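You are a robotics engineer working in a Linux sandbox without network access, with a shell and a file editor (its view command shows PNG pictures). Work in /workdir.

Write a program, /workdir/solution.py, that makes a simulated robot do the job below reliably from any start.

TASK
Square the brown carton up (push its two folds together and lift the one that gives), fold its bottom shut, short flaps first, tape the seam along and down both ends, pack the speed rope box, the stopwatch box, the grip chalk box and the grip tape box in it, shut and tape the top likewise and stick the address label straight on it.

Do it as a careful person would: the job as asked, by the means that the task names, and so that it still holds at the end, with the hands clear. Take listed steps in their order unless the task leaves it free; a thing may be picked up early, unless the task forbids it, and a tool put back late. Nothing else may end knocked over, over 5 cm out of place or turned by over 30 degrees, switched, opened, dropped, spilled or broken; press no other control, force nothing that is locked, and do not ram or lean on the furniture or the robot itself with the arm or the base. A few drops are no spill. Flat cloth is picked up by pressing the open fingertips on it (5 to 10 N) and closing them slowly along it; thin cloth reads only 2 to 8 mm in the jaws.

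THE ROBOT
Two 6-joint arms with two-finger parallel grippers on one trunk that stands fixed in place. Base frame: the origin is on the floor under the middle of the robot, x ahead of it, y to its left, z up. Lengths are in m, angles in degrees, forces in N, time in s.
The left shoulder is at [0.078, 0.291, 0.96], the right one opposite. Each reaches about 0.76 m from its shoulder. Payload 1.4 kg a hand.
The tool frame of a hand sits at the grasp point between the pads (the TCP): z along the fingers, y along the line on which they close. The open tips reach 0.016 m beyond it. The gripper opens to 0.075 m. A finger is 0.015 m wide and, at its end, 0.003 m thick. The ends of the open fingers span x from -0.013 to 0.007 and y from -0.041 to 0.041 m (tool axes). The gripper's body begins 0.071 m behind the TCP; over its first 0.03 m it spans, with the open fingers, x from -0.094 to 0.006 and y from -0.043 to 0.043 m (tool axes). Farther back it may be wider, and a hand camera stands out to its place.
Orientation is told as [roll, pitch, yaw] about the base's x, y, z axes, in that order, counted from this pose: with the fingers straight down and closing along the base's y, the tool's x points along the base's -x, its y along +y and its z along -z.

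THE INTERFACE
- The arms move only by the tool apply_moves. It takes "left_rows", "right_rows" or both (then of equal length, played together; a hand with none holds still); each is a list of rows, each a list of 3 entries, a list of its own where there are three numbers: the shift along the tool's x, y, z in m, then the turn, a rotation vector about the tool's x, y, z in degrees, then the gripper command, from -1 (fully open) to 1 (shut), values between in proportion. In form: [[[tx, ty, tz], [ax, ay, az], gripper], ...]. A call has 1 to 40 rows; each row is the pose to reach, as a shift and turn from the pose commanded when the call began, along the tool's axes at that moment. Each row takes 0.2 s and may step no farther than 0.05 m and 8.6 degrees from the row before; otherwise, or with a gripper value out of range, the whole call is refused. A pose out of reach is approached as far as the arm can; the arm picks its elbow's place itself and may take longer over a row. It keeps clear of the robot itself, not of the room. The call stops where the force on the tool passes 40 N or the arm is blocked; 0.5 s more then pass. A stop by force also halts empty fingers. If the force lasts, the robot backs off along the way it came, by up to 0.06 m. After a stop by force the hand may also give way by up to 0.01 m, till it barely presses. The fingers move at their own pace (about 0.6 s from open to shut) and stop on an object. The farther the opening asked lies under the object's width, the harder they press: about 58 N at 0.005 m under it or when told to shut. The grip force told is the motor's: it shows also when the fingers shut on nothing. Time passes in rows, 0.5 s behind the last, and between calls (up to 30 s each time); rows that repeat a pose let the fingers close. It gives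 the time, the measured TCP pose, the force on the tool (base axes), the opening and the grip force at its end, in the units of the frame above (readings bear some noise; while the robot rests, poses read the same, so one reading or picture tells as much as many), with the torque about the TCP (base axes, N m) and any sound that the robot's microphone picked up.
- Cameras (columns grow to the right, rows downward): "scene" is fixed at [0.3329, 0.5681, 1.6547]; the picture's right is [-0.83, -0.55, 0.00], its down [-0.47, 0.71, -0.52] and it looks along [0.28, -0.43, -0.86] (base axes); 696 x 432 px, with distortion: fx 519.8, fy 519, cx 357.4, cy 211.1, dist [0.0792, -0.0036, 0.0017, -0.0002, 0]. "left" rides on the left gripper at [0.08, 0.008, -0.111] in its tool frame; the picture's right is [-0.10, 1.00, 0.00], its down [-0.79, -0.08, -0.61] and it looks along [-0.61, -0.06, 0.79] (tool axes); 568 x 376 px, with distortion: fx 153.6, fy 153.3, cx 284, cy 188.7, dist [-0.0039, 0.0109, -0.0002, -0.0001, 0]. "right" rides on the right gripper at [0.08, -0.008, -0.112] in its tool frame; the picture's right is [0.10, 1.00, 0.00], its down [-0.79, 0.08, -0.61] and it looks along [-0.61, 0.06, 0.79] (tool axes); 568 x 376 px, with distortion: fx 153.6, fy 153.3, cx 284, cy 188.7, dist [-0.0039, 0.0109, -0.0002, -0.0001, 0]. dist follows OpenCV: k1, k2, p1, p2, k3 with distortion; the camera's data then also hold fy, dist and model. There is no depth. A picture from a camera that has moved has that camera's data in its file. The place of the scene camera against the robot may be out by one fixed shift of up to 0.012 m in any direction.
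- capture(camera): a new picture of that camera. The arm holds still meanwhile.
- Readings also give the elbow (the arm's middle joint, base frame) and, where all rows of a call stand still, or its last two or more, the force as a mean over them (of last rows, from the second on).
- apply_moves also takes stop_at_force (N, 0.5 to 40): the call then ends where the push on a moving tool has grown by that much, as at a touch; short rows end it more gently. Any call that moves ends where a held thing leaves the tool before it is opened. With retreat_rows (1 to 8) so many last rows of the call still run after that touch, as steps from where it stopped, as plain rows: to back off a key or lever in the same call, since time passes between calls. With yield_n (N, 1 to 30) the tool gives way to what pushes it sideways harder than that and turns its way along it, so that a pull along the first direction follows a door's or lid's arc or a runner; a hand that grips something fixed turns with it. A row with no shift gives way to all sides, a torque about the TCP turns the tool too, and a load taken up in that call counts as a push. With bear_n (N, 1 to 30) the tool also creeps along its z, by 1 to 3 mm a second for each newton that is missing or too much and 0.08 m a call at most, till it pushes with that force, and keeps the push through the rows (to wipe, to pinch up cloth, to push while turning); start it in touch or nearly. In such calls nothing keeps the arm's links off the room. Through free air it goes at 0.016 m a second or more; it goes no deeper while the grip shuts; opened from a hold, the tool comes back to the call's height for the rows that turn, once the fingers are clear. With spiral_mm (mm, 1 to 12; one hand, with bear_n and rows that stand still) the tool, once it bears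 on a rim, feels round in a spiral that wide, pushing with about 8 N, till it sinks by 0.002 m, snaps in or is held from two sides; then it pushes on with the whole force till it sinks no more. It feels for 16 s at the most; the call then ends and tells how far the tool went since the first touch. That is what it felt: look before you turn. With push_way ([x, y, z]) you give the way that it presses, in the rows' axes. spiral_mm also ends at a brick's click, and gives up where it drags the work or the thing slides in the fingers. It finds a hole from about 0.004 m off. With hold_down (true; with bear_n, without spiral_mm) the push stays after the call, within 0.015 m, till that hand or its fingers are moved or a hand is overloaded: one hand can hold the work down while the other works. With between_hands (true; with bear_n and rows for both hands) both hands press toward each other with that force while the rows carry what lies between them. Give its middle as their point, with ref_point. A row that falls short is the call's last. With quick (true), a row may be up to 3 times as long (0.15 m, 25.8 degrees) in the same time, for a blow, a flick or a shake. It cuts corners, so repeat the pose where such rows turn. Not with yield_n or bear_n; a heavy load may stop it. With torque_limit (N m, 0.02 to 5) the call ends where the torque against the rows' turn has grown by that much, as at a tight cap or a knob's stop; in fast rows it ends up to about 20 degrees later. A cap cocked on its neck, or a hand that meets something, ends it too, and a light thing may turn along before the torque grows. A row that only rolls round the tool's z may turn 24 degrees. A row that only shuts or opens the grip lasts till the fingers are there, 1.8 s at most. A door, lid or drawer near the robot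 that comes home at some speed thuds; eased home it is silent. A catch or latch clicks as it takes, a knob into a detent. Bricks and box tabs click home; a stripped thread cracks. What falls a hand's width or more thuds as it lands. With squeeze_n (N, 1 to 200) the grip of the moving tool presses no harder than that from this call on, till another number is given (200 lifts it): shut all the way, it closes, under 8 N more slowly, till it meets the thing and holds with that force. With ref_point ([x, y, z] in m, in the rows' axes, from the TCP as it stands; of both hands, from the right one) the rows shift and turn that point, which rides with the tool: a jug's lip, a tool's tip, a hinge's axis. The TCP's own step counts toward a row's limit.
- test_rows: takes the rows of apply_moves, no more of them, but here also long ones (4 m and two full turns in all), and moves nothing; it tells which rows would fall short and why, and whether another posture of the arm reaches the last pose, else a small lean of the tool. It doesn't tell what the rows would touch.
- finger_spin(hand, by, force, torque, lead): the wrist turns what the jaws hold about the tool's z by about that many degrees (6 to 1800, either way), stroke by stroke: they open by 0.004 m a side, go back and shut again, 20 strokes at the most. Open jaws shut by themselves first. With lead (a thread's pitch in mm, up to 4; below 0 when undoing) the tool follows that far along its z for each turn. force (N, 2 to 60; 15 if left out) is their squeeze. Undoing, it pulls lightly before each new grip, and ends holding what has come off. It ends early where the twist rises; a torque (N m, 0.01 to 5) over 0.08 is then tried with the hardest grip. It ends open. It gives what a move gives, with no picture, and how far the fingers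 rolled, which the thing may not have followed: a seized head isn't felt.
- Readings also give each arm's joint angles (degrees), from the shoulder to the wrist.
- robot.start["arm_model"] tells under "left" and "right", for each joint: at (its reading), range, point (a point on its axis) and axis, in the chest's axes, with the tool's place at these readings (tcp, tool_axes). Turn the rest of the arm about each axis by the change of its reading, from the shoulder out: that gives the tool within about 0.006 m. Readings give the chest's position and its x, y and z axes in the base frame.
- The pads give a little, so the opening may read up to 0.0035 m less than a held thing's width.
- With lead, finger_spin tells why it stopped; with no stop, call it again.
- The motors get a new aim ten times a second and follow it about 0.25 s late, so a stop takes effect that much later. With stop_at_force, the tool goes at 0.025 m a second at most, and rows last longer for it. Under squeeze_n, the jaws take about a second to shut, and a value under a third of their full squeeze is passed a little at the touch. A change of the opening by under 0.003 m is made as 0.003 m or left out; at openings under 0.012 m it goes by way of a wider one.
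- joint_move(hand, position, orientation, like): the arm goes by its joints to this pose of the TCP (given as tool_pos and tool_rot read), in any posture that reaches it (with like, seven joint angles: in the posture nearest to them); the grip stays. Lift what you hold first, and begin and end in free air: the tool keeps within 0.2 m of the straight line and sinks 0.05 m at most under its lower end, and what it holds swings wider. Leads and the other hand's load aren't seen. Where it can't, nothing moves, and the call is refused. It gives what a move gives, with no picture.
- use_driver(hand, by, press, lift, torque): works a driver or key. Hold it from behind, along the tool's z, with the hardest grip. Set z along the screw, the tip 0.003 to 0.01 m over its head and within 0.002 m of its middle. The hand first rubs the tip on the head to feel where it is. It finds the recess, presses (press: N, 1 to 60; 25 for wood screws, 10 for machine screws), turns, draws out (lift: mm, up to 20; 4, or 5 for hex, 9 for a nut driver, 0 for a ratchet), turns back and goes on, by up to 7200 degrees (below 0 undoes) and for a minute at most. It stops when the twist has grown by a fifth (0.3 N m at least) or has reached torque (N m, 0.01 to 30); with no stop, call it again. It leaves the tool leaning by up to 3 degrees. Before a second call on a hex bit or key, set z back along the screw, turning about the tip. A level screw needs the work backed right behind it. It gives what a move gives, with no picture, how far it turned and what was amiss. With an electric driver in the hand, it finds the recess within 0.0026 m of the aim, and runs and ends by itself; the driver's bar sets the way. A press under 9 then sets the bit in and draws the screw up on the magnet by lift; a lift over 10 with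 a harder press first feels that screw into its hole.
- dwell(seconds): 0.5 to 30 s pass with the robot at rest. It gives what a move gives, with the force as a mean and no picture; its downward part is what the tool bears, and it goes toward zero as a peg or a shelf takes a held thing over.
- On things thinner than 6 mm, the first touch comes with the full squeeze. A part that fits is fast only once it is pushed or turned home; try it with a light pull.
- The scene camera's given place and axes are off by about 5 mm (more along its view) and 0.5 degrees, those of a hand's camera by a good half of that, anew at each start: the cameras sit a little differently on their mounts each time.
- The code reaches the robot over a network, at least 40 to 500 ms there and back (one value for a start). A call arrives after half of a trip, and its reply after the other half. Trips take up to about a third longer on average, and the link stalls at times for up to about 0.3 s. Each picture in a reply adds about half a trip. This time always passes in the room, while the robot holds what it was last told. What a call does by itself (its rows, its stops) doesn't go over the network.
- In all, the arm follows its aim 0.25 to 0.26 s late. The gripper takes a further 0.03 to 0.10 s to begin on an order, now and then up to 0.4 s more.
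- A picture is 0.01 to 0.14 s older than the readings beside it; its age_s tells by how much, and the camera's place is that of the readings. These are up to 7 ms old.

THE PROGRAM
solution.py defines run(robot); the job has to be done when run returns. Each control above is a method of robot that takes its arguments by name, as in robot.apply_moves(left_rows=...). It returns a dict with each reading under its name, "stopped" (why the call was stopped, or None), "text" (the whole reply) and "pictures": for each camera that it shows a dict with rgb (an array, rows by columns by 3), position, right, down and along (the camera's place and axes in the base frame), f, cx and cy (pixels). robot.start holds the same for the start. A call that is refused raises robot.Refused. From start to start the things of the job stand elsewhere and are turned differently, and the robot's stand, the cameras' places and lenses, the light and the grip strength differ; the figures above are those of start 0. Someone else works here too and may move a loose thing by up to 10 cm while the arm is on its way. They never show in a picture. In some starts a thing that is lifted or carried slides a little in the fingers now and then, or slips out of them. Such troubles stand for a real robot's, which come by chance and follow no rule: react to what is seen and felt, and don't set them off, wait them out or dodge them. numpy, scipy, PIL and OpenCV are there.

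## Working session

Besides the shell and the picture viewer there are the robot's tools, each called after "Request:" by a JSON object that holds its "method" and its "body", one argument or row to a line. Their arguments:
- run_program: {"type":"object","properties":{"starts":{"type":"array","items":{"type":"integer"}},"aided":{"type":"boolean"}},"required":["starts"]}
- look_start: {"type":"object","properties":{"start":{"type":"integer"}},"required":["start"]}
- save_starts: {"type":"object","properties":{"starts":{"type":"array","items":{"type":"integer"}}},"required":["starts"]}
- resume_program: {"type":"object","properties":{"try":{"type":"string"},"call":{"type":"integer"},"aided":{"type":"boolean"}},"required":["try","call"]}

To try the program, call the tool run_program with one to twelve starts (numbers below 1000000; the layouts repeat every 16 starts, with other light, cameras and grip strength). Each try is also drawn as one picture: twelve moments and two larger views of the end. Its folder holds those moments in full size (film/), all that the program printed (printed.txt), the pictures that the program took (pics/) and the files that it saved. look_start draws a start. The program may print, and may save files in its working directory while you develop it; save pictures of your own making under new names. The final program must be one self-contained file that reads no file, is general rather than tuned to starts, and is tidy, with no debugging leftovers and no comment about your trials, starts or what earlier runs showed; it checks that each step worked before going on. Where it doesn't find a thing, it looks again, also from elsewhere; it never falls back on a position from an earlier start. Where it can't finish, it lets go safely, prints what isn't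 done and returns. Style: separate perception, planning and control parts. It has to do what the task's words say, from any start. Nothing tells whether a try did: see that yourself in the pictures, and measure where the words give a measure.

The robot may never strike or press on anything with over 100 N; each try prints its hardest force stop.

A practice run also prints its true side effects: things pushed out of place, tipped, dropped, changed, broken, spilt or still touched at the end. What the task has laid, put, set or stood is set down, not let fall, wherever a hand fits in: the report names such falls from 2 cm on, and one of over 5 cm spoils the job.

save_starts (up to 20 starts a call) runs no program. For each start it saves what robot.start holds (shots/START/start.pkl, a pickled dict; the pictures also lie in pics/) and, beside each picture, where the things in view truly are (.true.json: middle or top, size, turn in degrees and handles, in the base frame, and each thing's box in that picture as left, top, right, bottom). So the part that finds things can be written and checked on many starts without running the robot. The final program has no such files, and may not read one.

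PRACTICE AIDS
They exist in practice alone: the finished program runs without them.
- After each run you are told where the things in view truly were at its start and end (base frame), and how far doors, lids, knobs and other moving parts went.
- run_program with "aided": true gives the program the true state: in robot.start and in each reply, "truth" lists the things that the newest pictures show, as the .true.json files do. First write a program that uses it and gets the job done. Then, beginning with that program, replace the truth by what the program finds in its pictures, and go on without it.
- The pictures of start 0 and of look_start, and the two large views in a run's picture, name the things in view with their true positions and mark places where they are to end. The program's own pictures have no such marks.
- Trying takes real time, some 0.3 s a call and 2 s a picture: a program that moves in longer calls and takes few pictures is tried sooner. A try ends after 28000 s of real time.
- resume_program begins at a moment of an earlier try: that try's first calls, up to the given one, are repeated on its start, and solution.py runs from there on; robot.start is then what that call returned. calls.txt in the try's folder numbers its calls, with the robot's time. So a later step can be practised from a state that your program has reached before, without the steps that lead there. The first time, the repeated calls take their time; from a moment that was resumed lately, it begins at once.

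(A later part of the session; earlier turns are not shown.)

```bash
cd /workdir/dev; sed -n 311,499p src/40_skills.py
```

```text
    if wall == 1:
        worker.things["carton"] = carton.folded({wall: max(start, 0)})
        worker.go(right=presser(carton) + 0.1 * Z)
        hands.move("right", presser(carton) + 0.03 * Z, presser(carton).pushing(-3 * Z), speed=0.06, rest=3)
    for angles in ((5, 10, 20), (30, 40), (50, 56, bend)):
        hands.move("left", *[turned_flap(carton, wall, max(angle, start)) for angle in angles], spin=20, rest=3)
    if wall == 1:
        hands.move("right", presser(carton) + (0.02 * Z - 0.01 * carton.pose.R[:, 1]), presser(carton) + 0.08 * Z, speed=0.08)
    worker.things["carton"] = carton.folded({wall: bend})


def crease_long_flap(worker, wall):
    """Let go, a long flap springs back by half of its greatest bend."""
    hands, carton = worker.hands, worker.carton
    turn_long_flap(worker, wall, 68)
    if wall == 1:
        hands.move("right", presser(carton) + (0.1 * Z - 0.15 * carton.pose.R[:, 1]), speed=0.08)
    hands.move("left", turned_flap(carton, wall, 38).pushing(FREE), spin=25, rest=2)
    worker.unpinch("left", 0.02 * Z - 0.055 * carton.pose.R[:, 0], (0.012, 0.025))
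    worker.things["carton"] = carton
    look_at_flaps(worker, {wall: 34})


def take_over_flap(worker, push):
    """The right fingertip takes a long flap over from the left hand and presses it shut."""
    worker.hands.move("right", push.way(57, gap=0.03), push.way(57), push.way(57, 0.18), speed=0.06, rest=2)
    worker.unpinch("left", off_the_end(worker.carton, worker.hands.target("left")), (0.012,))
    worker.hands.move("right", push.way(70, 0.3), push.way(80, 0.35), push.way(92, 0.48), speed=0.04, rest=2)


def crease_spread_flap(worker):
    """A flap that has been spread springs back so far that it has to be shut all the way, to keep the short flaps down."""
    carton, push = worker.carton, covering_push(worker.carton)
    turn_long_flap(worker, 1)
    take_over_flap(worker, push)
    worker.hands.move("right", push.way(70, 0.1), push.way(50), push.way(30), push.way(30, gap=0.02, beyond=0.04), speed=0.05)
    worker.things["carton"] = carton
    look_at_flaps(worker, {1: 28})


def press_long_flaps(worker):
    hands, pushes = worker.hands, long_flap_pushes(worker.carton)
    start = min(worker.carton.upper[1::2]) - 3
    worker.go(**shifted(flaps_pushed(pushes, start, gap=0.015), 0.04 * Z))
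    hands.together(flaps_pushed(pushes, start, gap=0.012), speed=0.06, rest=2)
    for angle, moment in ((start + 7, 0.1), (max(45, start + 15), 0.25), (60, 0.32), (75, 0.33), (92, 0.4)):
        hands.together(flaps_pushed(pushes, angle, moment), speed=0.04)
    hands.together(flaps_pushed(pushes, 70), flaps_pushed(pushes, 50), speed=0.05)
    hands.together(shifted(flaps_pushed(pushes, 45, gap=0.03), 0.02 * Z))
    look_at_flaps(worker, {1: 48, 3: 48})


def taping_needs(carton):
    taping = Taping(carton, GUN_TAPING_GRASP)
    first, second = [Taping.APPROACH[1], Taping.FIRST_HALF[-1]], [Taping.SECOND_HALF[1], Taping.LAST_WALL[-1], Taping.CUT[-1]]
    guns = [Gun(taping.way(*row).pose @ GUN_TAPING_GRASP.inverse()) for row in Taping.APPROACH + Taping.leaving(62)[:1]]
    return [carton] + guns, taping.moments(second, steadying(carton)) + taping.moments(first, astride(carton, 90))


def sealing_needs(carton, bend):
    shapes, moments = taping_needs(carton)
    moments += [{"left": Way(end_pinch(carton, 1, angle), SHUT), "right": presser(carton)} for angle in (0, bend)]
    return shapes, moments + [{"left": Way(end_pinch(carton, wall, angle), SHUT)}
                              for wall in (1, 3) for angle in (min(0, carton.upper[wall]), bend)]


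def sealing_place(worker):
    return worker.carton.put(max(0.487, mat_front(worker) + 0.09), -0.065, -33)


def fold_bottom(worker):
    for hand, side in SIDE.items():
        worker.until(lambda: worker.carton.upper[1 - side] > 62, lambda: crease_short_flap(worker, hand), "fold a short flap")

    def pose_on(carton):
        return side_pinch(carton, "left", 3)

    def needs(carton):
        shapes, moments = sealing_needs(carton, 68)
        return shapes, moments + [flaps_pushed(long_flap_pushes(carton), angle) for angle in (28, 92)] + [{"left": Way(pose_on(carton), SHUT)}]

    bring(worker, sealing_place(worker), needs, functools.partial(tow, hand="left", pose_on=pose_on, weight=0), (0, -5, 5, -10, 10), 1)
    for wall in (1, 3):
        worker.until(lambda: worker.carton.upper[wall] > 18, lambda: crease_long_flap(worker, wall), "fold a long flap")
    worker.until(lambda: min(worker.carton.upper[1::2]) > 41, lambda: press_long_flaps(worker), "press the long flaps down")


def fold_top(worker):
    def needs(carton):
        shapes, moments = sealing_needs(carton, 60)
        pushes, near = top_short_flap_pushes(carton), long_flap_pushes(carton)["right"]
        for wall, push in ((1, covering_push(carton)), (3, near)):
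            pose = end_pinch(carton, wall, 60)
            moments += [{"left": Way(pose) + shift, "right": push.way(57)} for shift in (FREE, off_the_end(carton, pose))]
        moments += [{"left": astride(carton, 25, True), "right": near.way(90)}]
        return shapes, moments + [flaps_pushed(pushes, angle) for angle in (0, 128)] + [{"right": Way(towing_pinch(carton), SHUT)}]

    bring(worker, sealing_place(worker), needs, functools.partial(tow, hand="right", pose_on=towing_pinch, weight=2), (0, -5, 5, -10, 10), 1)
    worker.until(lambda: min(worker.carton.upper[::2]) > 50, lambda: press_top_short_flaps(worker), "fold the short flaps")
    worker.until(lambda: worker.carton.upper[1] > 18, lambda: crease_spread_flap(worker), "fold a long flap")


# =====================================================================================
# The job: taping
# =====================================================================================

GUN_JAWS, GUN_HANDLE = 0.06, 0.0217


def take_gun(worker, grasp):
    if "right" not in worker.cargo:
        worker.pick("right", "tape gun", Way(grasp, GUN_JAWS), GUN_HANDLE, 200, -(worker.things["tape gun"].pose @ grasp).R[:, 2])


def put_gun(worker, place):
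    worker.carry("right", place, GUN_JAWS)
    worker.look("tape gun", hands=["right"], views=[worker.picture("right")])


def shift_gun(worker, place, what):
    def there():
        gun = worker.things["tape gun"]
        return gun is not None and gun.pose.gap(place.pose)[0] < 0.015 and gun.pose.gap(place.pose)[1] < 8

    def act():
        take_gun(worker, GUN_CARRYING_GRASP)
        put_gun(worker, place)

    worker.until(there, act, what, 4)


def gun_needs(gun):
    grasps = (GUN_CARRYING_GRASP, GUN_TAPING_GRASP, GUN_TAPING_GRASP @ Pose(-0.09 * Z))
    return [gun], [{"right": Way(gun.pose @ grasp, GUN_JAWS)} for grasp in grasps]


def lay_gun_ready(worker):
    """Turns the gun on the table, so that the hand can take it the other way round."""
    gun, planner = worker.things["tape gun"], worker.planner
    if planner.merit("tape gun", gun, gun_needs) < 0.5:
        wish = gun.put(max(min(gun.pose.p[0], 0.46), mat_front(worker) + 0.08), min(gun.pose.p[1], mat_right(worker) - 0.14), 58)
        shift_gun(worker, planner.station("tape gun", wish, gun_needs, (0, -6, 6, -12, 12)), "lay the tape gun ready")


def bring_flaps_together(worker):
    """Flaps that stand too far apart for the left hand's span are brought down one after the other."""
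    hands, carton = worker.hands, worker.carton
    start, push = carton.upper[1] - 3, long_flap_pushes(carton)["right"]
    turn_long_flap(worker, 3)
    worker.go(right=push.way(57, gap=0.05))
    take_over_flap(worker, push)
    worker.things["carton"] = carton.folded({3: 90})
    worker.go(left=astride(carton, start, True) + (0.04 * Z + 0.01 * carton.pose.R[:, 1]))
    hands.move("left", astride(carton, start, True) + 0.008 * carton.pose.R[:, 1], speed=0.05)
    hands.move("left", *[astride(carton, angle, True, 7.0 * (angle - start) / (90 - start)) for angle in np.linspace(start, 90, 8)],
               speed=0.04, rest=2)
    hands.follow(left=[Way(push=holding_down(carton))], right=[Way(push=FREE)], rest=2)
    hands.move("right", push.way(90, gap=0.05) + 0.03 * Z, speed=0.08)


def press_flaps_together(worker):
    hands, carton = worker.hands, worker.carton
    start = min(np.mean(carton.upper[1::2]), 80) - 3
    worker.go(left=astride(carton, start) + 0.04 * Z)
    hands.move("left", astride(carton, start) + 0.005 * Z, speed=0.05)
    stages = ((45, 0.15), (55, 0.3), (65, 0.55), (75, 0.75), (85, 0.9), (90, 1))
    hands.move("left", *[astride(carton, max(angle, start)).pushing(share * holding_down(carton)) for angle, share in stages],
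               speed=0.04, rest=3)


def hold_flaps_shut(worker):
    (press_flaps_together if min(worker.carton.upper[1::2]) > 40 else bring_flaps_together)(worker)
    if worker.hands.lag("left")[2] < -0.012:
        raise Failed("the long flaps did not go down")
    worker.look("carton", worker.carton.folded(SHUT_FLAPS))


def run_gun_along(worker):
    """The tape rips as it unrolls, about once in 27 mm, and snaps when it is cut. Returns whether it was laid in one piece."""
    hands, carton = worker.hands, worker.carton

    def play(force, *stages):
        hands.heard.clear()
        for rows in stages:
            hands.together(*taping.moments(rows, Way(push=force)), speed=0.04, rest=2)
        return [sound for sound in hands.heard if sound in ("rip", "snap")]

    worker.go(right=Taping(carton, worker.cargo["right"].grasp).way(*Taping.APPROACH[0]))
    taping = Taping(carton, worker.check_cargo("right", [worker.picture(hand) for hand in HANDS]))
```

```bash
cd /workdir/dev; cat src/20_gestures.py
```

```text
# =====================================================================================
# Planning: how the hands stand to the things
# =====================================================================================

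class Way:
    """A waypoint: the tool's pose, the jaws' opening, and the force to exert at a point given in the tool's frame.

    What is left out stays as it was. A loose pose may lean as far as it takes to be within reach."""

    def __init__(self, pose=None, jaws=None, push=None, at=TIP, loose=False):
        self.pose, self.jaws, self.push, self.at, self.loose = pose, jaws, push, at, loose

    def __add__(self, shift):
        """The same waypoint somewhere else, in free air."""
        return Way(self.pose + shift, self.jaws, FREE, loose=True)

    def pushing(self, force):
        return Way(self.pose, self.jaws, force, self.at, self.loose)

    def pose_for(self, arm):
        return arm.eased(self.pose) if self.loose else self.pose


def shifted(moment, shift):
    """A moment gives the waypoints of one hand or both by name."""
    return {hand: way + shift for hand, way in moment.items()}


def at_tip(point, R):
    return Pose(point - R @ TIP, R)


def pinch(carton, wall, toward, angle=0.0, offset=0.04, lean=45.0):
    """The jaws across a flap, with the hand leaning along its edge to the side that `toward` points to."""
    flap = carton.hinge(wall) @ Pose(FREE, rx(-angle))
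    s = np.sign(flap.R[:, 0] @ toward)
    return flap @ Pose((s * offset, 0, 0.055), axes((-s * sind(lean), 0, -cosd(lean)), s * X))


def side_pinch(carton, hand, wall, angle=0.0):
    """A long flap held by the hand from its own side."""
    return pinch(carton, wall, SIDE[hand] * carton.pose.R[:, 0], angle)


def end_pinch(carton, wall, angle):
    """A long flap held at its near end, so that the hand can turn it shut; a little farther on where it is spread toward the trunk."""
    return pinch(carton, wall, -carton.pose.R[:, 0], angle, 0.06 if wall == 3 and carton.upper[3] < -30 else 0.083, 68)


def off_the_end(carton, pose):
    """The shift that takes the fingertips at this pose out beyond the near end of the long flaps."""
    return -(carton.pose.local(pose.at(TIP))[0] + 0.11) * carton.pose.R[:, 0]


def towing_pinch(carton):
    return pinch(carton, 2, -carton.pose.R[:, 1], 0, 0, 20)


class FlapPush:
    """A closed fingertip that shuts a flap (sign 1) or spreads it (-1).

    attitude(angle) is its rotation in the carton's frame, spot(angle) its place along the hinge and out from it."""

    def __init__(self, carton, wall, sign, attitude, spot=lambda angle: (0, 0.053)):
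        self.carton, self.hinge, self.sign, self.attitude, self.spot = carton, carton.hinge(wall), sign, attitude, spot

    def normal(self, angle):
        return self.sign * self.hinge.R @ vec(0, cosd(angle), -sind(angle))

    def stand_off(self, angle, R):
        normal = self.normal(angle)
        return (0.001 + abs(normal @ R) @ (0.0075, 0.003, 0)) * normal

    def way(self, angle, moment=0.0, gap=0.0, beyond=0.0):
        R, normal, (along, radius) = self.carton.pose.R @ self.attitude(angle), self.normal(angle), self.spot(angle)
        point = self.hinge.at(along, (radius + beyond) * sind(angle), (radius + beyond) * cosd(angle))
        return Way(at_tip(point - self.stand_off(angle, R) - gap * normal, R), SHUT, moment / radius * normal, loose=True)

    def angle(self, pose, about):
        """The flap's angle that follows from the hand's pose."""
        _, inward, up = self.hinge.local(pose.at(TIP) + self.stand_off(about, pose.R))
        return atand(inward, up)


def short_flap_push(carton, hand, aside=0.0):
    inward = -SIDE[hand] * X

    def attitude(angle):
        lean = np.interp(angle, (0, 90, 130, 150), (52, 45, 33, 20))
        return axes(sind(lean) * inward - cosd(lean) * Z, -Z - inward)

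    return FlapPush(carton, 1 - SIDE[hand], 1, attitude, lambda angle: (-aside, np.interp(angle, (20, 110), (0.062, 0.05))))


def top_short_flap_pushes(carton):
    far = FlapPush(carton, 0, 1, lambda angle: ry(10) @ from_rpy(0, np.interp(angle, (0, 90, 128), (-36, -22, -15)), 90))
    return {"left": short_flap_push(carton, "left"), "right": far}


def long_flap_pushes(carton):
    return {"left": FlapPush(carton, 1, 1, lambda angle: axes((0.707, -0.55, -0.707), -Z), lambda angle: (0.022, 0.054)),
            "right": FlapPush(carton, 3, 1, lambda angle: axes((-0.2, 0.643, -0.766), -Z), lambda angle: (0.022, 0.054))}


def covering_push(carton):
    """The right fingertip on the long flap that the left hand has turned."""
    return FlapPush(carton, 1, 1, lambda angle: rz(90) @ from_rpy(0, -25, 0), lambda angle: (-0.015, 0.056))


def spreading_pushes(carton):
    return {hand: FlapPush(carton, 2 + SIDE[hand], -1,
                           lambda angle, s=SIDE[hand]: from_rpy(s * np.interp(-angle, (0, 60, 90, 125), (6, 0, 0, 15)), -15, 0))
            for hand in HANDS}


def flaps_pushed(pushes, *arguments, **settings):
    return {hand: push.way(*arguments, **settings) for hand, push in pushes.items()}


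def presser(carton):
    """The open fingertips on both short flaps."""
    return Way(carton.pose @ at_tip(vec(0, -0.018, 0.046), rz(90) @ from_rpy(0, -25, 0)), WIDE)


def astride(carton, angle, aside=False, force=0.0):
    """The open fingertips on both long flaps, near the end at which the tape is cut; set aside, they follow the left flap and push it."""
    span = 2 * (0.076 - 0.052 * sind(angle) + 0.002 * cosd(angle))
    point = vec(-0.06, aside * max(0, span - WIDE) / 2, 0.053 + 0.052 * cosd(angle))
    pose = at_tip(point, axes((sind(40), 0, -cosd(40)), -Z))
    return Way(carton.pose @ pose, min(span, WIDE), -force * carton.pose.R @ vec(0, cosd(angle), sind(angle)),
               pose.local(point + aside * min(span, WIDE) / 2 * Y))


def holding_down(carton):
    """The force of the hand astride the seam, a little along its fingers to spare the wrist."""
    return carton.pose.R @ vec(2.7, 0, -16)


def steadying(carton):
    """A closed fingertip beside the tape, clear of the gun's way."""
    return Way(carton.pose @ at_tip(vec(-0.04, 0.052, 0.05), axes((0.433, -0.75, -0.5), -Z) @ rz(270)), SHUT, -12 * Z)


def by_the_sides(carton, point, pitch, force=0.0, gap=0.0, roll=40):
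    """Both closed fingertips on the long walls, on the line across the carton through this point."""
    R = rz(carton.heading)
    return {hand: Way(at_tip(point - s * (0.08 + gap) * R[:, 1], R @ from_rpy(roll * s, pitch, 0)), SHUT, s * force * R[:, 1])
            for hand, s in SIDE.items()}


def fingertip_on(hand, point, push=FREE):
    return Way(at_tip(point, from_rpy(30 * SIDE[hand], -15, 0)), SHUT, push, loose=True)


class Squaring:
    """The left fingertip stops the left fold on the mat; the right hand pushes the other fold toward it and up.

    The flat carton gives only to a push at the height of its hinge, which is where the edge of one finger stands while the other
    rests on the mat. Once it is a little open, the fold is taken between the open fingertips."""

    FLAT = 2.0

    def __init__(self, carton):
        self.floor = Pose((*carton.hinge(3).at(0, 0, -carton.HINGE[3])[:2], MAT), rz(carton.pose.yaw))
        self.facing, self.along = self.floor.R @ rz(90), self.floor.R[:, 0]
        self.flat = carton.shear < 15
        self.start = self.FLAT if self.flat else carton.shear

    def stop(self, gap=0.0, push=FREE):
        return Way(at_tip(self.floor.at(-0.104 - gap, 0, 0), self.facing @ from_rpy(-43, 0, 0)), SHUT, push, loose=True)

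    def diagonal(self, shear):
        return self.floor.R @ unit(vec(0.2 + 0.15 * cosd(shear), 0, 0.15 * sind(shear)))

    def fold(self, shear, push=FREE, gap=0.0):
        if self.flat:
            jaws, roll, on_wall, at = 0.008, 40, vec(0.15 + gap, 0, 0), TIP + 0.007 * Y
        else:
            jaws, roll, at = 0.03, np.interp(shear, (90, 135), (36, 24)), TIP - 0.015 * Y
            on_wall = vec(0.137 + gap, 0, -np.interp(shear, (20, 50), (0.009, 0.004)) - gap * sind(shear))
        R = self.facing @ from_rpy(roll, -10 * (not self.flat), 0)
        return Way(Pose(self.floor.at(vec(0.1, 0, 0.0037) + ry(-shear) @ on_wall) - R @ at, R), jaws, push, at, loose=True)

    def raising(self, shear, force=4.0):
        """It takes a great force to break the flat carton open, and little afterward."""
        force = np.interp(shear, (17, 26, 40, 80), (force, min(force, 12), 8, 4)) if self.flat else min(4, 1.5 + (shear - self.start) / 12)
        return {"left": self.stop(0, 0.85 * force * (self.diagonal(shear) @ self.along) * self.along - 8 * Z),
                "right": self.fold(shear, -force * self.diagonal(shear) - np.interp(shear, (self.FLAT, 6), (4, 0)) * Z)}

    def overbending(self, shear):
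        """Pressed from above, the tube stays in place by itself."""
        return self.fold(shear, -1.2 * self.along - 5 * Z)

    def around(self, pressed=False):
        """Both hands a little way off the folds."""
        return {"left": self.stop(0.007, -8 * Z * pressed), "right": self.fold(self.start, -3 * Z * (pressed and self.flat), 0.012)}


class Erecting:
    """The right hand wedges the upper flap of the lying tube in its jaws, carries the tube tilted and stands it up over its far edge."""

    EDGE, DEPTH, SLOPE = vec(0, -0.077, -0.123), 0.031, 45
    STAGES = ((12, 0.1, 0), (22, 0.3, 0), (33, 0.7, 0.005), (33, 1, 0.005), (38, 1, 0), (50, 1, 0), (65, 1, 0), (80, 1, 0), (89, 1, 0))

    def __init__(self, lying, standing):
        self.lying = lying
        self.feet = [Pose((*pose.at(self.EDGE)[:2], MAT), rz(pose.yaw)) for pose in (lying.pose, standing.pose)]

    def tilted(self, tilt, share, lift):
        foot = self.feet[0].blend(self.feet[1], share)
        R = foot.R @ rx(90 - tilt)
        return self.lying.but(pose=Pose(foot.p + lift * Z - R @ self.EDGE, R))

    def wedging(self, carton, tilt, opening=None):
        """The hand, no flatter than it can be, with the flap's edge on its lower finger."""
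        angle = max(0, self.SLOPE - tilt)
        opening = opening or self.DEPTH * sind(angle) / cosd(angle)
        edge = carton.hinge(1) @ Pose(carton.FLAP * Z)
        return edge @ Pose(FREE, rx(angle)) @ (edge.inverse() @ side_pinch(carton, "right", 1) - opening / 2 * Y)

    def approach(self):
        out = self.lying.pose.R[:, 2]
        return [Way(self.wedging(self.lying, 0, opening) + far * out, opening) for opening, far in ((0.06, 0.04), (0.06, -0.002), (0.038, -0.004))]

    def ways(self):
        return [Way(self.wedging(self.tilted(*stage), stage[0]), SHUT, -np.interp(stage[0], (33, 50), (0, 2)) * Z) for stage in self.STAGES]


class Tumble:
    """A quarter turn of the carton away from the robot, held between the fingertips at its centre of mass."""

    CENTRE = vec(0, 0, -0.012)

    def __init__(self, carton, place):
        self.carton = carton
        self.start, self.place = [Pose(there.pose.at(self.CENTRE), rz(there.heading)) for there in (carton, place)]

    def turned(self, angle, lift=0.0):
        base = self.start.blend(self.place, min(1, angle / 40))
        R = base.R @ ry(angle) @ self.start.R.T @ self.carton.pose.R
        height = -((self.carton.pose.local(self.carton.corners()) - self.CENTRE) @ R[2]).min()
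        return self.carton.but(pose=Pose(vec(*base.p[:2], MAT + height + lift) - R @ self.CENTRE, R))

    def hold(self, angle, lift=0.0, force=9.0, gap=0.0):
        carton = self.turned(angle, lift)
        return by_the_sides(carton, carton.pose.at(self.CENTRE), min(angle, 85) - 70, force, gap)


class Taping:
    """The gun's way down the far end wall, along the seam and down the near one: rows of the roller's place along the
    seam and above the top, the gun's tilt, and the force along the seam and upward."""

    APPROACH = [(-0.14, 0.03, 80, 0, 0), (-0.135, -0.032, 85, 0, 0)]
    FIRST_WALL = [(-0.115, -0.032, 85, 5, 0), (-0.115, -0.005, 85, 5, 0), (-0.115, 0, 85, 1, 0), (-0.112, 0.024, 82, 0, 0)]
    FIRST_HALF = [(-0.09, 0.022, 80, 0, 0), (-0.09, 0.012, 80, 0, -5), (-0.04, 0.012, 80, 1, -5), (0, 0.012, 80, 1, -5)]
    SECOND_HALF = [(0.05, 0.012, 60, 1, -5), (0.09, 0.012, 45, 1, -5), (0.097, 0.012, 42, 0, -1), (0.125, 0.02, 38, 0, 0)]
    LAST_WALL = [(0.125, -0.008, 36, 0, 0), (0.124, -0.022, 34, 0, 0), (0.115, -0.022, 34, -3.5, 0), (0.115, -0.043, 34, -3.5, 0)]
    CUT = [(0.115, -0.043, 42, -3, 0), (0.115, -0.043, 48, -3, 0), (0.117, -0.043, 55, -3, 0), (0.12, -0.043, 62, -3, 0)]

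    def __init__(self, carton, grasp):
        self.top, self.grasp = carton.pose @ Pose(0.05 * Z, rz(180)), grasp

    def way(self, x, z, tilt, along, up):
        R = self.top.R @ np.column_stack([(-cosd(tilt), 0, -sind(tilt)), (-sind(tilt), 0, cosd(tilt)), Y])
        gun = Pose(self.top.at(x, 0, z) - R @ Gun.ROLLER, R)
        return Way(gun @ self.grasp, SHUT, self.top.R @ vec(along, 0, up), self.grasp.local(Gun.ROLLER))

    @staticmethod
    def leaving(tilt):
        return [(0.14, -0.043, tilt, 0, 0), (0.15, 0.03, 62, 0, 0)]

    def moments(self, rows, holder):
        """The gun's waypoints while the left hand holds the carton down against its pull."""
        return [{"right": self.way(*row), "left": holder.pushing(holder.push - 0.5 * row[3] * self.top.R[:, 0])} for row in rows]


# Where the tool stands in the frame of what it holds.
GUN_CARRYING_GRASP = Pose((-0.058, -0.0177, -0.005), from_rpy(0, -30, 0))
GUN_TAPING_GRASP = Pose((-0.062, -0.0177, -0.005), from_rpy(0, 20, 180))


def box_grasp(box, offset, depth, lean):
    return at_tip(vec(offset, 0, box.size[2] / 2 - depth), from_rpy(0, lean, 0))


def box_holds(box):
    """Grasps with what they cost and the opening that they need, cheapest first. Skewed ones reach farther."""
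    holds = []
    for lean, roll, twist, flip in itertools.product((0, -15, 15, 25, 35, 45, 50), (0, -10, 10, -20, 20), (0, -10, 10, -20, 20), (0, 180)):
        width = box.size[1] / cosd(twist) / cosd(roll)
        opening = width + (0.015 + 0.02 * sind(abs(lean))) * abs(sind(twist)) + 0.012
        height = max(box.size[2] - 0.02, 0.003 + opening / 2 * abs(sind(roll)) + 0.0075 * sind(abs(lean)))
        if opening <= WIDE and height + width / 2 * abs(sind(roll)) <= box.size[2] - 0.006:
            grasp = at_tip(vec(0, 0, height - box.size[2] / 2), rz(twist + flip) @ rx(roll) @ from_rpy(0, -lean, 0))
            holds.append((abs(lean) / 120 + (abs(roll) + abs(twist)) / 50, grasp, min(WIDE, opening + 0.01)))
    return sorted(holds, key=lambda hold: hold[0])


def box_drags(arm, box):
    """The side of a closed fingertip on a box's top, from all sides and with what each way costs."""
    outward = atand(*(box.pose.p - arm.base.p)[1::-1])
    for lean, turn, spin in itertools.product((30, 38, 44, 50), range(-120, 121, 20), (90, -90)):
        out = rz(outward + turn) @ X
        R = rotation(lean * np.cross(out, Z)) @ from_rpy(0, 0, outward + turn + spin)
        yield lean / 60, box.pose.inverse() @ at_tip(box.pose.at(0, 0, box.size[2] / 2 + 0.002) - 0.008 * out * (not box.on_the_mat()), R)


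def label_grasp(incline):
    return at_tip(vec(-0.03, 0, 0), axes((cosd(incline), 0, -sind(incline)), -Y))


class Packing:
    """The rope lies along the carton's left wall; the other boxes stand crosswise beside it, the lowest one last and in the middle.

    What is packed is given by name, in the carton's frame."""

    ORDER = ROPE, CHALK, TAPE, WATCH = "speed rope box", "grip chalk box", "grip tape box", "stopwatch box"
    PLACES = dict(zip(ORDER, ((-0.012, 0.008, 0), (0.037, -0.023, -90), (-0.037, -0.031, -90), (0, -0.033, -90))))
    FLOOR, TIPS = -0.043, -0.011

    def __init__(self, carton, packed=None):
        self.frame, self.packed = carton.pose, packed or {}
        self.level = max([0.036] + [box.corners()[:, 2].max() - self.FLOOR for box in self.packed.values()])

    @classmethod
    def grasp(cls, box):
        """Off the box's middle, so that the hand passes between the spread flaps."""
        return box_grasp(box, -0.045, 0.014, 8) if box.name == cls.ROPE else box_grasp(box, cls.PLACES[box.name][1] - cls.TIPS, 0.012, -9)

    def room_beside_rope(self):
        return self.packed[self.ROPE].corners()[:, 1].min() + (Carton.WIDTH - Carton.BOARD) / 2

    def gap(self):
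        """The middle and the width of the room between the two outer boxes."""
        if self.TAPE not in self.packed:
            return 0.0, 0.0
        near, far = self.packed[self.TAPE].corners()[:, 0].max(), self.packed[self.CHALK].corners()[:, 0].min()
        return np.clip((near + far) / 2, -0.02, 0.02), far - near

    def place(self, box, height=0.0, share=1.0, aside=0.0):
        x, y, yaw = self.PLACES[box.name]
        x += self.gap()[0] * (box.name == self.WATCH)
        return self.frame @ Pose((share * x, y + aside, self.FLOOR + box.size[2] / 2 + height), rz(yaw))

    def descent(self, box, grasp):
        """Waypoints from above the flaps to the floor; the last but one is just above the other boxes."""
        aside = 0.017 * (box.name != self.ROPE)
        stages = ((0.18, 0.5, aside), (0.1, 0.7, aside), (self.level + 0.014, 1, aside), (self.level + 0.01, 1, 0), (0.005, 1, 0))
        return [Way(self.place(box, *stage) @ grasp, SHUT, loose=True) for stage in stages]

    def crosswise(self, y, z, lean=-9.0, jaws=None, x=0.0):
        return Way(self.frame @ at_tip(vec(x, y, self.FLOOR + z), from_rpy(0, lean, -90)), jaws, loose=True)

    def way_out(self):
        """The last waypoint gives the camera a view of all that is inside."""
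        return [self.crosswise(self.TIPS, height) for height in (self.level + 0.03, 0.19)]

    def shove(self):
        """The open fingers' backs push the rope to the wall."""
        return [self.crosswise(*row, WIDE) for row in ((-0.015, 0.19, -9), (-0.02, 0.08, -9), (-0.03, 0.029, -13), (0, 0.028, -6),
                                                       (0.036, 0.027, 2), (0, 0.03, -4))]

    def parting(self):
        """The shut fingertips above the gap between the outer boxes, and in it."""
        return [self.crosswise(-0.022, height, -12, SHUT, self.gap()[0]) for height in (self.level + 0.014, 0.023)]


def packing_pinch(carton):
    """The left hand holds the near short flap, against the shove."""
    return pinch(carton, 2, carton.pose.R[:, 1])


def label_place(carton):
    """On the near long flap, with its long side along the seam."""
    return carton.pose @ Pose((0, -0.038, 0.05))


def label_press(place, x=0.025, y=0.0):
    return Way(at_tip(place.at(x, y, 0), axes((0, -sind(50), -cosd(50)), -Z)), SHUT, FREE, loose=True)
```

```bash
cd /workdir/dev; cat src/25_planning.py; cat mock.py
```

```text
# =====================================================================================
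# Planning: places, grasps, viewpoints and routes
# =====================================================================================

HOME, PARK, HIGH = vec(5, 10, 85, 65, 90, 0), vec(-15, 10, 85, 65, 90, 0), vec(0, 5, 70, 60, 90, 0)
LOOKOUTS = [vec(*posture) for posture in itertools.product((-15, 0, 15, 30), (-10, 12, 35), (65, 85, 105), (25, 55, 80), (60, 90, 120), (0,))]
LOOKOUTS += [vec(*posture) for posture in itertools.product((-5, 5, 15), (45,), (55,), (30, 55), (60, 90), (-80,))]
SIDE_ZONE = Block(Pose((0.5, -0.855, TABLE)), (1.0, 0.4, 0.15))
NOTHING = np.zeros((0, 4))


def clearance(balls, obstacles):
    return (obstacles.distances(balls[:, :3]) - balls[:, 3]).min(initial=1.0)


def apart(first, second):
    """The gap between two arms' balls. The robot keeps a wide berth about its upper arms."""
    radii = [balls[:, 3] + 0.04 * (np.arange(len(balls)) >= len(balls) - 5) for balls in (first, second)]
    return (np.linalg.norm(first[:, None, :3] - second[:, :3], axis=-1) - radii[0][:, None] - radii[1]).min()


class Limb:
    """An arm as it stands, with its jaws' opening and the balls, in the tool's frame, of what it carries."""

    def __init__(self, arm, angles, jaws, cargo=NOTHING):
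        self.arm, self.angles, self.jaws, self.cargo = arm, angles, jaws, cargo

    def at(self, angles):
        return Limb(self.arm, angles, self.jaws, self.cargo)

    def balls(self):
        return np.vstack([placed(self.cargo, self.arm.tool(self.angles)), arm_balls(self.arm, self.angles, self.jaws)])

    def ways_off(self):
        """Postures above this one."""
        tool = self.arm.tool(self.angles)
        shifts = (0.05 * Z, 0.12 * Z, 0.04 * Z - 0.06 * tool.R[:, 2])
        postures = [self.arm.solve(self.arm.eased(tool + shift)) for shift in shifts]
        return [posture for posture in postures if self.arm.margin(posture) > 0]


class Planner:
    """Plans among the things as they were last seen. An ease of 1 is comfortable, one of 0 only just possible."""

    def __init__(self, arms, things):
        self.arms, self.things = arms, things

    def others(self, *names):
        return [thing for name, thing in self.things.items() if thing and name not in names + ("mat",)]

    def obstacles(self, *without):
        return Blocks([SIDE_ZONE] + hulls(self.others(*without)))

    def table(self):
        mat = self.things.get("mat") or Mat(Pose((0.35, 0, MAT)))
        return Blocks([Block(mat.pose @ Pose((0.5 - MAT_SIZE[0] / 2, 0, -0.1)), (1, 2, 0.2))])

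    def overhang(self, thing):
        """What it counts against a place that the thing stands out over the table's front edge, or the carton over the mat."""
        local = self.things["mat"].pose.local(thing.footing())[:, :2]
        off_table, off_mat = (-local[:, 0] - MAT_SIZE[0] / 2).max(), (abs(local) - MAT_SIZE[:2] / 2).max()
        return max(0, off_table - 0.03) / 0.03 + np.clip(off_mat - 0.03, 0, 0.05) / 0.25 * isinstance(thing, Carton)

    def ease(self, name, shapes, moments, room=NOTHING, enough=-9.0):
        """The ease with which these shapes of a thing, and the hands at these moments, fit in; gives up under `enough`.

        The shapes also have to leave some room free, which is given by balls."""
        obstacles, table, fingers = self.obstacles(name), self.table(), 2 * len(FINGER_BALLS)
        worst = min([1.0, clearance(room, Blocks(hulls(shapes))) / 0.02] + [clearance(thing_balls(shape), obstacles) / 0.012 for shape in shapes])
        for moment in moments:
            bodies = []
            for hand, way in moment.items():
                arm = self.arms[hand]
                pose = arm.eased(way.pose, 8) if way.loose else way.pose
                angles = arm.solve(pose)
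                worst = min(worst, (arm.margin(angles) + 1) / 8, 1 - pose.gap(way.pose)[1] / 40)
                if worst < enough or angles is None:
                    return worst
                bodies.append(arm_balls(arm, angles, WIDE if way.jaws is None else way.jaws))
                tips, rest = bodies[-1][:fingers], bodies[-1][fingers:]
                worst = min(worst, min(clearance(tips, obstacles), clearance(rest, obstacles) - 0.005, clearance(rest, table)) / 0.012)
            if len(bodies) == 2:
                worst = min(worst, apart(*bodies) / 0.012)
        return worst

    def merit(self, name, thing, needs, enough=-9.0):
        """How good the thing's place is for needs(thing), which gives what ease() asks for."""
        overhang = self.overhang(thing)
        return -9.0 if 1 - overhang < enough else self.ease(name, *needs(thing), enough=enough + overhang) - overhang

    def station(self, name, wish, needs, turns=(0,), reach=0.12):
        """The thing at the best place near the wished one."""
        steps = np.arange(-reach, reach + 1e-6, 0.015)
        best, best_score = wish, -9.0
        for cost, *change in sorted((math.hypot(x, y) / 0.3 + abs(turn) / 70, x, y, turn) for x in steps for y in steps for turn in turns):
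            if 1 - cost < best_score:
                break
            score = self.merit(name, wish.varied(*change), needs, best_score + cost) - cost
            if score > best_score:
                best, best_score = wish.varied(*change), score
        return best

    def glide(self, name, thing, goal):
        """Poses by which a thing slides to its goal, clear of the others."""
        obstacles, balls = self.obstacles(name), placed(thing_balls(thing), thing.pose.inverse())
        first, last = [clearance(placed(balls, pose), obstacles) for pose in (thing.pose, goal.pose)]

        def slack(path):
            poses = [a.blend(b, t) for a, b in zip([thing.pose] + path, path) for t in np.linspace(0.1, 1, 10)]
            wanted = np.interp(np.linspace(0, 1, len(poses) + 1)[1:], (0, 0.4, 0.6, 1), np.minimum(0.012, (first, 1, 1, last)) - 0.002)
            return min(0, *(clearance(placed(balls, pose), obstacles) - least for pose, least in zip(poses, wanted)))

        path, halfway, steps = [goal.pose], (thing.pose.p + goal.pose.p) / 2, (-0.1, -0.05, -0.02, 0, 0.02, 0.05, 0.1)
        if slack(path) < 0:
            bends = sorted(itertools.product(steps[:-1], steps, (0.5, 0.1, 0.9)), key=lambda bend: math.hypot(*bend[:2]))
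            path = max([path] + [[Pose(halfway + (x, y, 0), thing.pose.blend(goal.pose, t).R), goal.pose] for x, y, t in bends], key=slack)
        return path

    def box_holds(self, name):
        """The ways to take hold of a box where it lies, best first: score, hand and grasp."""
        box, holds = self.things[name], []
        for cost, grasp, opening in box_holds(box):
            if holds and 1 - cost < holds[0][0] - 0.4:
                break
            for hand in HANDS:
                way = Way(box.pose @ grasp, opening)
                score = self.ease(name, [], [{hand: way}], enough=0.2)
                if score > 0.2:
                    holds = sorted(holds + [(score - cost, hand, Way(grasp, opening))], key=lambda hold: -hold[0])
        return holds

    def drag(self, name, spot):
        """The hand, its touch and the goal for drawing a box toward a spot; None if there is no way."""
        box, mat = self.things[name], self.things["mat"]
        step = [] if box.on_the_mat() else [mat.but(pose=mat.pose + 0.015 * Z)]
        obstacles, balls = Blocks([SIDE_ZONE] + hulls(self.others(name) + step)), thing_balls(box)

        def room(there):
            shift = np.r_[there.pose.p - box.pose.p, 0]
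            return min(clearance(balls + t * shift, obstacles) for t in np.linspace(0.1, 1, 10))

        def worth(there, cost, hand, touch):
            return self.ease(name, [], [{hand: Way(there.pose @ touch, SHUT)}], enough=-1) - cost

        def far(there):
            outreach = min(np.linalg.norm((there.pose.p - arm.base.p)[:2]) for arm in self.arms.values())
            return np.linalg.norm(there.pose.p - spot.pose.p) + 4 * max(0, outreach - 0.58)

        touches = [(cost, hand, touch) for hand, arm in self.arms.items() for cost, touch in box_drags(arm, box)
                   if arm.reaches(box.pose @ touch) > 1]
        touches = sorted(touches, key=lambda touch: -worth(box, *touch))[:12]
        goals = [box.varied(length * cosd(way), length * sind(way), 0) for way in range(0, 360, 15) for length in (0.02, 0.04, 0.07, 0.1)]
        for goal in sorted(goals, key=far):
            if not touches or far(goal) > far(box) - 0.008:
                return None
            if room(goal) > min(0.002, room(box) - 0.001):
                best = max(touches, key=lambda touch: min(worth(box, *touch), worth(goal, *touch)))
                if worth(goal, *best) > min(worth(box, *touches[0]), -0.6) - 0.3 > -2.2:
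                    return *best[1:], goal

    def route(self, limb, goal, other):
        """The postures by which an arm gets to its goal, and by how much it keeps more than the wanted clearance."""
        obstacles, table, beside, arm = self.obstacles(), self.table(), other.balls(), limb.arm

        def room(angles):
            balls = limb.at(angles).balls()
            return min(clearance(balls, obstacles), clearance(balls, table), apart(balls, beside) + 0.005, (arm.margin(angles) + 3) / 100)

        ends = [(arm.tool(angles).p, room(angles) - 0.004) for angles in (limb.angles, goal)]

        @functools.cache
        def slack(a, b):
            postures = np.linspace(nodes[a], nodes[b], 2 + int(abs(nodes[a] - nodes[b]).max() / 3))[1:]
            return min(room(q) - min(0.025, *(least + 0.1 * np.linalg.norm(arm.tool(q).p - p) for p, least in ends)) for q in postures)

        nodes, stages = [limb.angles, goal], []
        for postures in (limb.ways_off(), [HOME, PARK, HIGH], limb.at(goal).ways_off()):
            stages.append([()] + [(len(nodes) + k,) for k in range(len(postures))])
            nodes += postures
        paths = sorted(((0, *sum(vias, ()), 1) for vias in itertools.product(*stages)),
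                       key=lambda path: sum(abs(nodes[a] - nodes[b]) @ (2, 2, 1.5, 1, 1, 0.5) + 5 for a, b in zip(path, path[1:])))
        best = None
        for path in paths:
            least = min(slack(a, b) for a, b in zip(path, path[1:]))
            if best is None or least > best[1]:
                best = [nodes[k] for k in path[1:]], least
            if least >= 0:
                break
        return best

    def routes(self, limbs, goals):
        """The hands' routes in the order in which they are best taken, and their least slack."""
        best = None
        for order in itertools.permutations(goals):
            now, plan, least = dict(limbs), [], 1.0
            for hand in order:
                postures, slack = self.route(now[hand], goals[hand], now[OTHER[hand]])
                now[hand], least = now[hand].at(goals[hand]), min(least, slack)
                plan.append((hand, postures))
            if best is None or least > best[1]:
                best = plan, least
            if least >= 0:
                break
        return best

    def lookout(self, limb, other, lens, points, hiding, seen_from, facing=None):
        """The posture that shows these points best, past the hiding blocks and from elsewhere than the places seen from.

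        They may be of a surface that is facing some way."""
        arm, lens, beside, hiding = limb.arm, copy.copy(lens), other.balls(), Blocks(hiding)

        def worth(angles):
            lens.pose = arm.tool(angles) @ arm.mount
            rays = points - lens.pose.p
            distances = np.linalg.norm(rays, axis=1)
            rays, centres = rays / distances[:, None], beside[:, :3] - lens.pose.p
            along = rays @ centres.T
            behind_arm = ((centres ** 2).sum(1) - along ** 2 < beside[:, 3] ** 2) & (along > 0) & (along < distances[:, None])
            seen = lens.shows(points) & ~behind_arm.any(1) & (hiding.hits(lens.pose.p, rays).min(0, initial=9) > distances)
            novelty = min([1.0] + [np.linalg.norm(lens.pose.p - place) / 0.2 for place in seen_from])
            fullness = np.minimum(1, 0.25 / distances) * (1 if facing is None else np.maximum(0, -rays @ facing))
            return (seen * fullness).mean() * (0.2 + 0.8 * novelty) - abs(angles - limb.angles).max() / 600

        obstacles, table = self.obstacles(), self.table()
        for angles in sorted(LOOKOUTS + [limb.angles], key=worth, reverse=True):
            balls = limb.at(angles).balls()
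            if angles is limb.angles or min(clearance(balls, obstacles), clearance(balls, table) - 0.03, apart(balls, beside),
                                            arm.margin(angles) / 200) > 0.04:
                return angles
"""dry run of the job on a kinematic stand-in for each layout: catches crashes, unreachable poses and near misses"""
import sys,io,contextlib,traceback; sys.path.insert(0,'/workdir/dev')
from dk import *
class Robot:
    class Refused(Exception): pass
    start=pickle.load(open('/workdir/shots/9/start.pkl','rb'))
def caller():
    f=sys._getframe(2)
    while f and not f.f_code.co_filename.endswith('40_skills.py'): f=f.f_back
    return f'{f.f_code.co_name}:{f.f_lineno}' if f else '?'
class MH(Hands):
    def angles(s,h): return s.aim.get(h,HOME)
    def opening(s,h): return max(s.jaws[h],s.width[h])
    def grip(s,h,squeeze):
        f=sys._getframe(1).f_locals; s.jaws[h]=0; s.width[h]=f.get('width',0.0003 if squeeze==15 else 0.003); return s.width[h]
    def play(s,tracks,rest=1,**o):
        s.heard+=['rip']*3; w=s.w; who=caller(); s.calls+=1; s.rows+=len(list(tracks.values())[0])+rest
        ob={n:Blocks(t.hull()) for n,t in w.things.items() if t and n not in('mat','carton','address label')}; tb=w.planner.table()
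        for row in zip(*tracks.values()):
            for h,(q,j,wr) in zip(tracks,row):
                s.aim[h],s.jaws[h],s.push[h]=q,j,wr
                if j>0: s.width[h]=0
            L=w.limbs(); B={h:L[h].balls() for h in HANDS}
            s.note(who,'apart',apart(*B.values())*1e3,0)
            for h in tracks:
                s.note(who,'margin '+h[0],s.arms[h].margin(s.aim[h]),1)
                s.note(who,'table '+h[0],clearance(B[h][-31:],tb)*1e3,5)
                for n,b in ob.items(): s.note(who,n.replace(' box','')+' '+h[0],clearance(B[h] if h not in w.cargo else B[h][-45:],b)*1e3,-3 if any(x in who for x in('ferry','put_in','take_','put_gun','drag_box','shove','part_')) else 3)
    def note(s,who,what,v,lim):
        if v<lim: s.bad[who,what]=min(v,s.bad.get((who,what),99))
class MW(Worker):
    def __init__(s,k):
        super().__init__(Robot); V,arms,T,W,G=pickle.load(open(f'/workdir/dev/cal/sw{k}.pkl','rb')); o=things(T)
        H=s.hands; H.__class__=MH; H.arms.update(arms); H.w=s; H.width=dict.fromkeys(HANDS,0); H.bad={}; H.calls=H.rows=0; s.pics=0
        for n in Box.KINDS: W[n]=o[n].but(pose=G@o[n].pose)
        s.things.update(W); s.first_seen=dict(W); s.log=[]
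        for v in V: s.lens[v.name]=copy.copy(v); s.lens[v.name].clear_to=np.where(v.hidden,0,9).astype(np.float32)
        for h in HANDS: H.aim[h]=PARK
    def picture(s,h):
        s.pics+=1; v=copy.copy(s.lens[h]); v.pose=s.hands.pose(h)@s.hands.arms[h].mount; return v
    def identify(s,name,guesses,*a): return guesses[0]
    def check_cargo(s,h,views): return s.cargo[h].grasp
    def sees_tape(s): s.look('carton'); return True
    def judge_inside(s,c,views,packed):
        f=sys._getframe(2).f_code.co_name; P=dict(packed)
        if f=='shove_rope': P[Packing.ROPE]=P[Packing.ROPE].varied(0,0.042,0)
        if f=='part_boxes': P[Packing.CHALK]=P[Packing.CHALK].varied(0.03,0,0); P[Packing.TAPE]=P[Packing.TAPE].varied(-0.03,0,0)
        return P
    def recover(s): raise RuntimeError('recover')
_station=Planner.station; _routes=Planner.routes; _holds=Planner.box_holds; LOG=[]
def station(s,name,wish,needs,*a,**k):
    r=_station(s,name,wish,needs,*a,**k); m=s.merit(name,r,needs)
    if m<0.7 or V: LOG.append(f"{caller().split(':')[0][:5]}/{getattr(needs,'__name__','crea')[:4]} {name.split()[-2] if name!='carton' else ''}({r.pose.p[0]:.2f},{r.pose.p[1]:.2f},{r.pose.yaw:.0f}) {m:.1f}")
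    return r
def routes(s,l,g):
    p,sl=_routes(s,l,g)
    if sl<-0.008: LOG.append(f'[slack {caller()} {sl*1e3:.0f}]')
    return p,sl
Planner.station=station; Planner.routes=routes
V='-v' in sys.argv
if __name__=='__main__':
  for k in eval(sys.argv[1]):
    w=MW(k); t=time.time(); LOG.clear()
    try:
        for what,step in STEPS[1:]: step(w)
        w.finish(); r='ok'
    except BaseException as e:
        c=e.__context__ or e; tb=traceback.extract_tb(c.__traceback__); r='FAIL '+repr(c)+' '+' < '.join(f'{x.name}:{x.lineno}' for x in tb[::-1][:7])
    print(f'== {k} {r} calls {w.hands.calls} rows {w.hands.rows} pics {w.pics} {time.time()-t:.0f}s'); print('  ',' '.join(LOG))
    print("  ","; ".join(f"{a} {b} {v:.0f}" for (a,b),v in w.hands.bad.items() if not (a.split(":")[0] in ("put_gun","ferry","shove_rope","part_boxes") and v>-23 and b.split()[0] in ("tape","speed","grip","stopwatch"))),flush=True)
```

```bash
cd /workdir/dev; grep -n "BALLS\|def arm_balls" -A0 src/05_models.py src/00_geometry.py; sed -n '/^FINGER_BALLS/,/^def thing_balls/p' src/05_models.py src/00_geometry.py; cat why.py; cat ed.py
```

```text
src/05_models.py:270:FINGER_BALLS = np.array([(0, 0.001, 0.012, 0.005), (-0.004, 0.003, 0.0, 0.009), (-0.01, 0.005, -0.018, 0.013),
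--
src/05_models.py:273:BODY_BALLS = np.array([(x, y, -0.087, 0.018) for x in (-0.08, -0.044, -0.01) for y in (-0.043, -0.014, 0.014, 0.043)]
--
src/05_models.py:283:def arm_balls(arm, angles, opening):
--
src/05_models.py:286:    finger, steps = FINGER_BALLS + (0, opening / 2, 0, 0), np.linspace(0, 1, 6)[:, None]
--
src/05_models.py:288:    return np.vstack([placed(np.vstack([finger, finger * (1, -1, 1, 1), BODY_BALLS]), tool),
FINGER_BALLS = np.array([(0, 0.001, 0.012, 0.005), (-0.004, 0.003, 0.0, 0.009), (-0.01, 0.005, -0.018, 0.013),
                         (-0.008, 0.009, -0.04, 0.014), (-0.03, 0.009, -0.04, 0.014), (-0.01, 0.013, -0.062, 0.015),
                         (-0.052, 0.013, -0.062, 0.015)])
BODY_BALLS = np.array([(x, y, -0.087, 0.018) for x in (-0.08, -0.044, -0.01) for y in (-0.043, -0.014, 0.014, 0.043)]
                      + [(0.085, y, -0.122, 0.026) for y in (-0.008, 0.008)]
                      + [(-0.044, 0, -0.125, 0.034), (-0.08, 0, -0.165, 0.032), (0.035, 0, -0.125, 0.015)])


def placed(balls, pose):
    """Balls are rows of x, y, z and radius."""
    return np.column_stack([pose.at(balls[:, :3]), balls[:, 3]])


def arm_balls(arm, angles, opening):
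    """Balls that cover the fingers, the hand, the forearm and (the last five) the upper arm."""
    (shoulder, elbow, wrist, cuff), tool = arm.chain(angles)
    finger, steps = FINGER_BALLS + (0, opening / 2, 0, 0), np.linspace(0, 1, 6)[:, None]
    links = np.vstack([cuff, (cuff + wrist) / 2, wrist + steps * (elbow - wrist), elbow + steps[1:] * (shoulder - elbow)])
    return np.vstack([placed(np.vstack([finger, finger * (1, -1, 1, 1), BODY_BALLS]), tool),
                      np.column_stack([links, [0.042] * 8 + [0.05] * 5])])


def thing_balls(thing):
from hooks import *
def why(w,name,thing,needs,below=0.7):
    P=w.planner; shapes,moments=needs(thing); table=P.table(); out=[f'overhang {P.overhang(thing):.2f}']
    obs={n:Blocks(t.hull()) for n,t in P.things.items() if t and n not in(name,'mat')}; obs['side']=Blocks([SIDE_ZONE])
    def near(b): return min((clearance(b,o)/0.012,n) for n,o in obs.items())
    for k,s in enumerate(shapes):
        v,n=near(thing_balls(s))
        if v<below: out.append(f'shape{k} {n} {v:.2f}')
    for k,m in enumerate(moments):
        B=[]
        for h,way in m.items():
            arm=P.arms[h]; pose=arm.eased(way.pose,8) if way.loose else way.pose; q=arm.solve(pose)
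            if arm.margin(q)/8<below: out.append(f'm{k}{h[0]} margin {arm.margin(q)/8:.2f} {None if q is None else np.round(q).astype(int)}')
            if 1-pose.gap(way.pose)[1]/40<below: out.append(f'm{k}{h[0]} lean {1-pose.gap(way.pose)[1]/40:.2f}')
            if q is None: continue
            B.append(arm_balls(arm,q,WIDE if way.jaws is None else way.jaws)); v,n=near(B[-1])
            if v<below: out.append(f'm{k}{h[0]} {n} {v:.2f}')
            v=clearance(B[-1][2*len(FINGER_BALLS):],table)/0.012
            if v<below: out.append(f'm{k}{h[0]} table {v:.2f}')
        if len(B)==2 and apart(*B)/0.012<below: out.append(f'm{k} apart {apart(*B)/0.012:.2f}')
    print('  ',tell(thing),f'merit {P.merit(name,thing,needs):.2f}','; '.join(out))
def first(run,nm,k=0):
    l=[l for l in open(sorted(glob.glob(f'/workdir/runs/{run}*'))[-1]+'/trace.txt') if len(l.split())>2 and l.split()[2]==nm]; return restore(run,int(l[k].split()[0]),nm)
"""helpers for editing the sources"""
import re
def sub(f,old,new,n=1):
    p=[x for x in __import__('glob').glob('/workdir/dev/src/*.py') if f in x][0]; s=open(p).read()
    assert s.count(old)>=1 and (n!=1 or s.count(old)==1),(f,old,s.count(old)); open(p,'w').write(s.replace(old,new))
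def put(f,head,new):
    """replaces the def/class that begins with head"""
    p=[x for x in __import__('glob').glob('/workdir/dev/src/*.py') if f in x][0]; s=open(p).read()
    ms=list(re.finditer(r'^( *)'+re.escape(head),s,re.M)); assert len(ms)==1,(head,len(ms)); m=ms[0]; ind=len(m.group(1))
    e=re.compile(r'\n+ {0,%d}[^ \n]'%ind).search(s,m.end()); end=e.start() if e else len(s.rstrip('\n'))
    start=m.start()
    if not new.strip(): start=len(s[:start].rstrip('\n'))
    open(p,'w').write(s[:start]+new.strip('\n')+s[end:])
```

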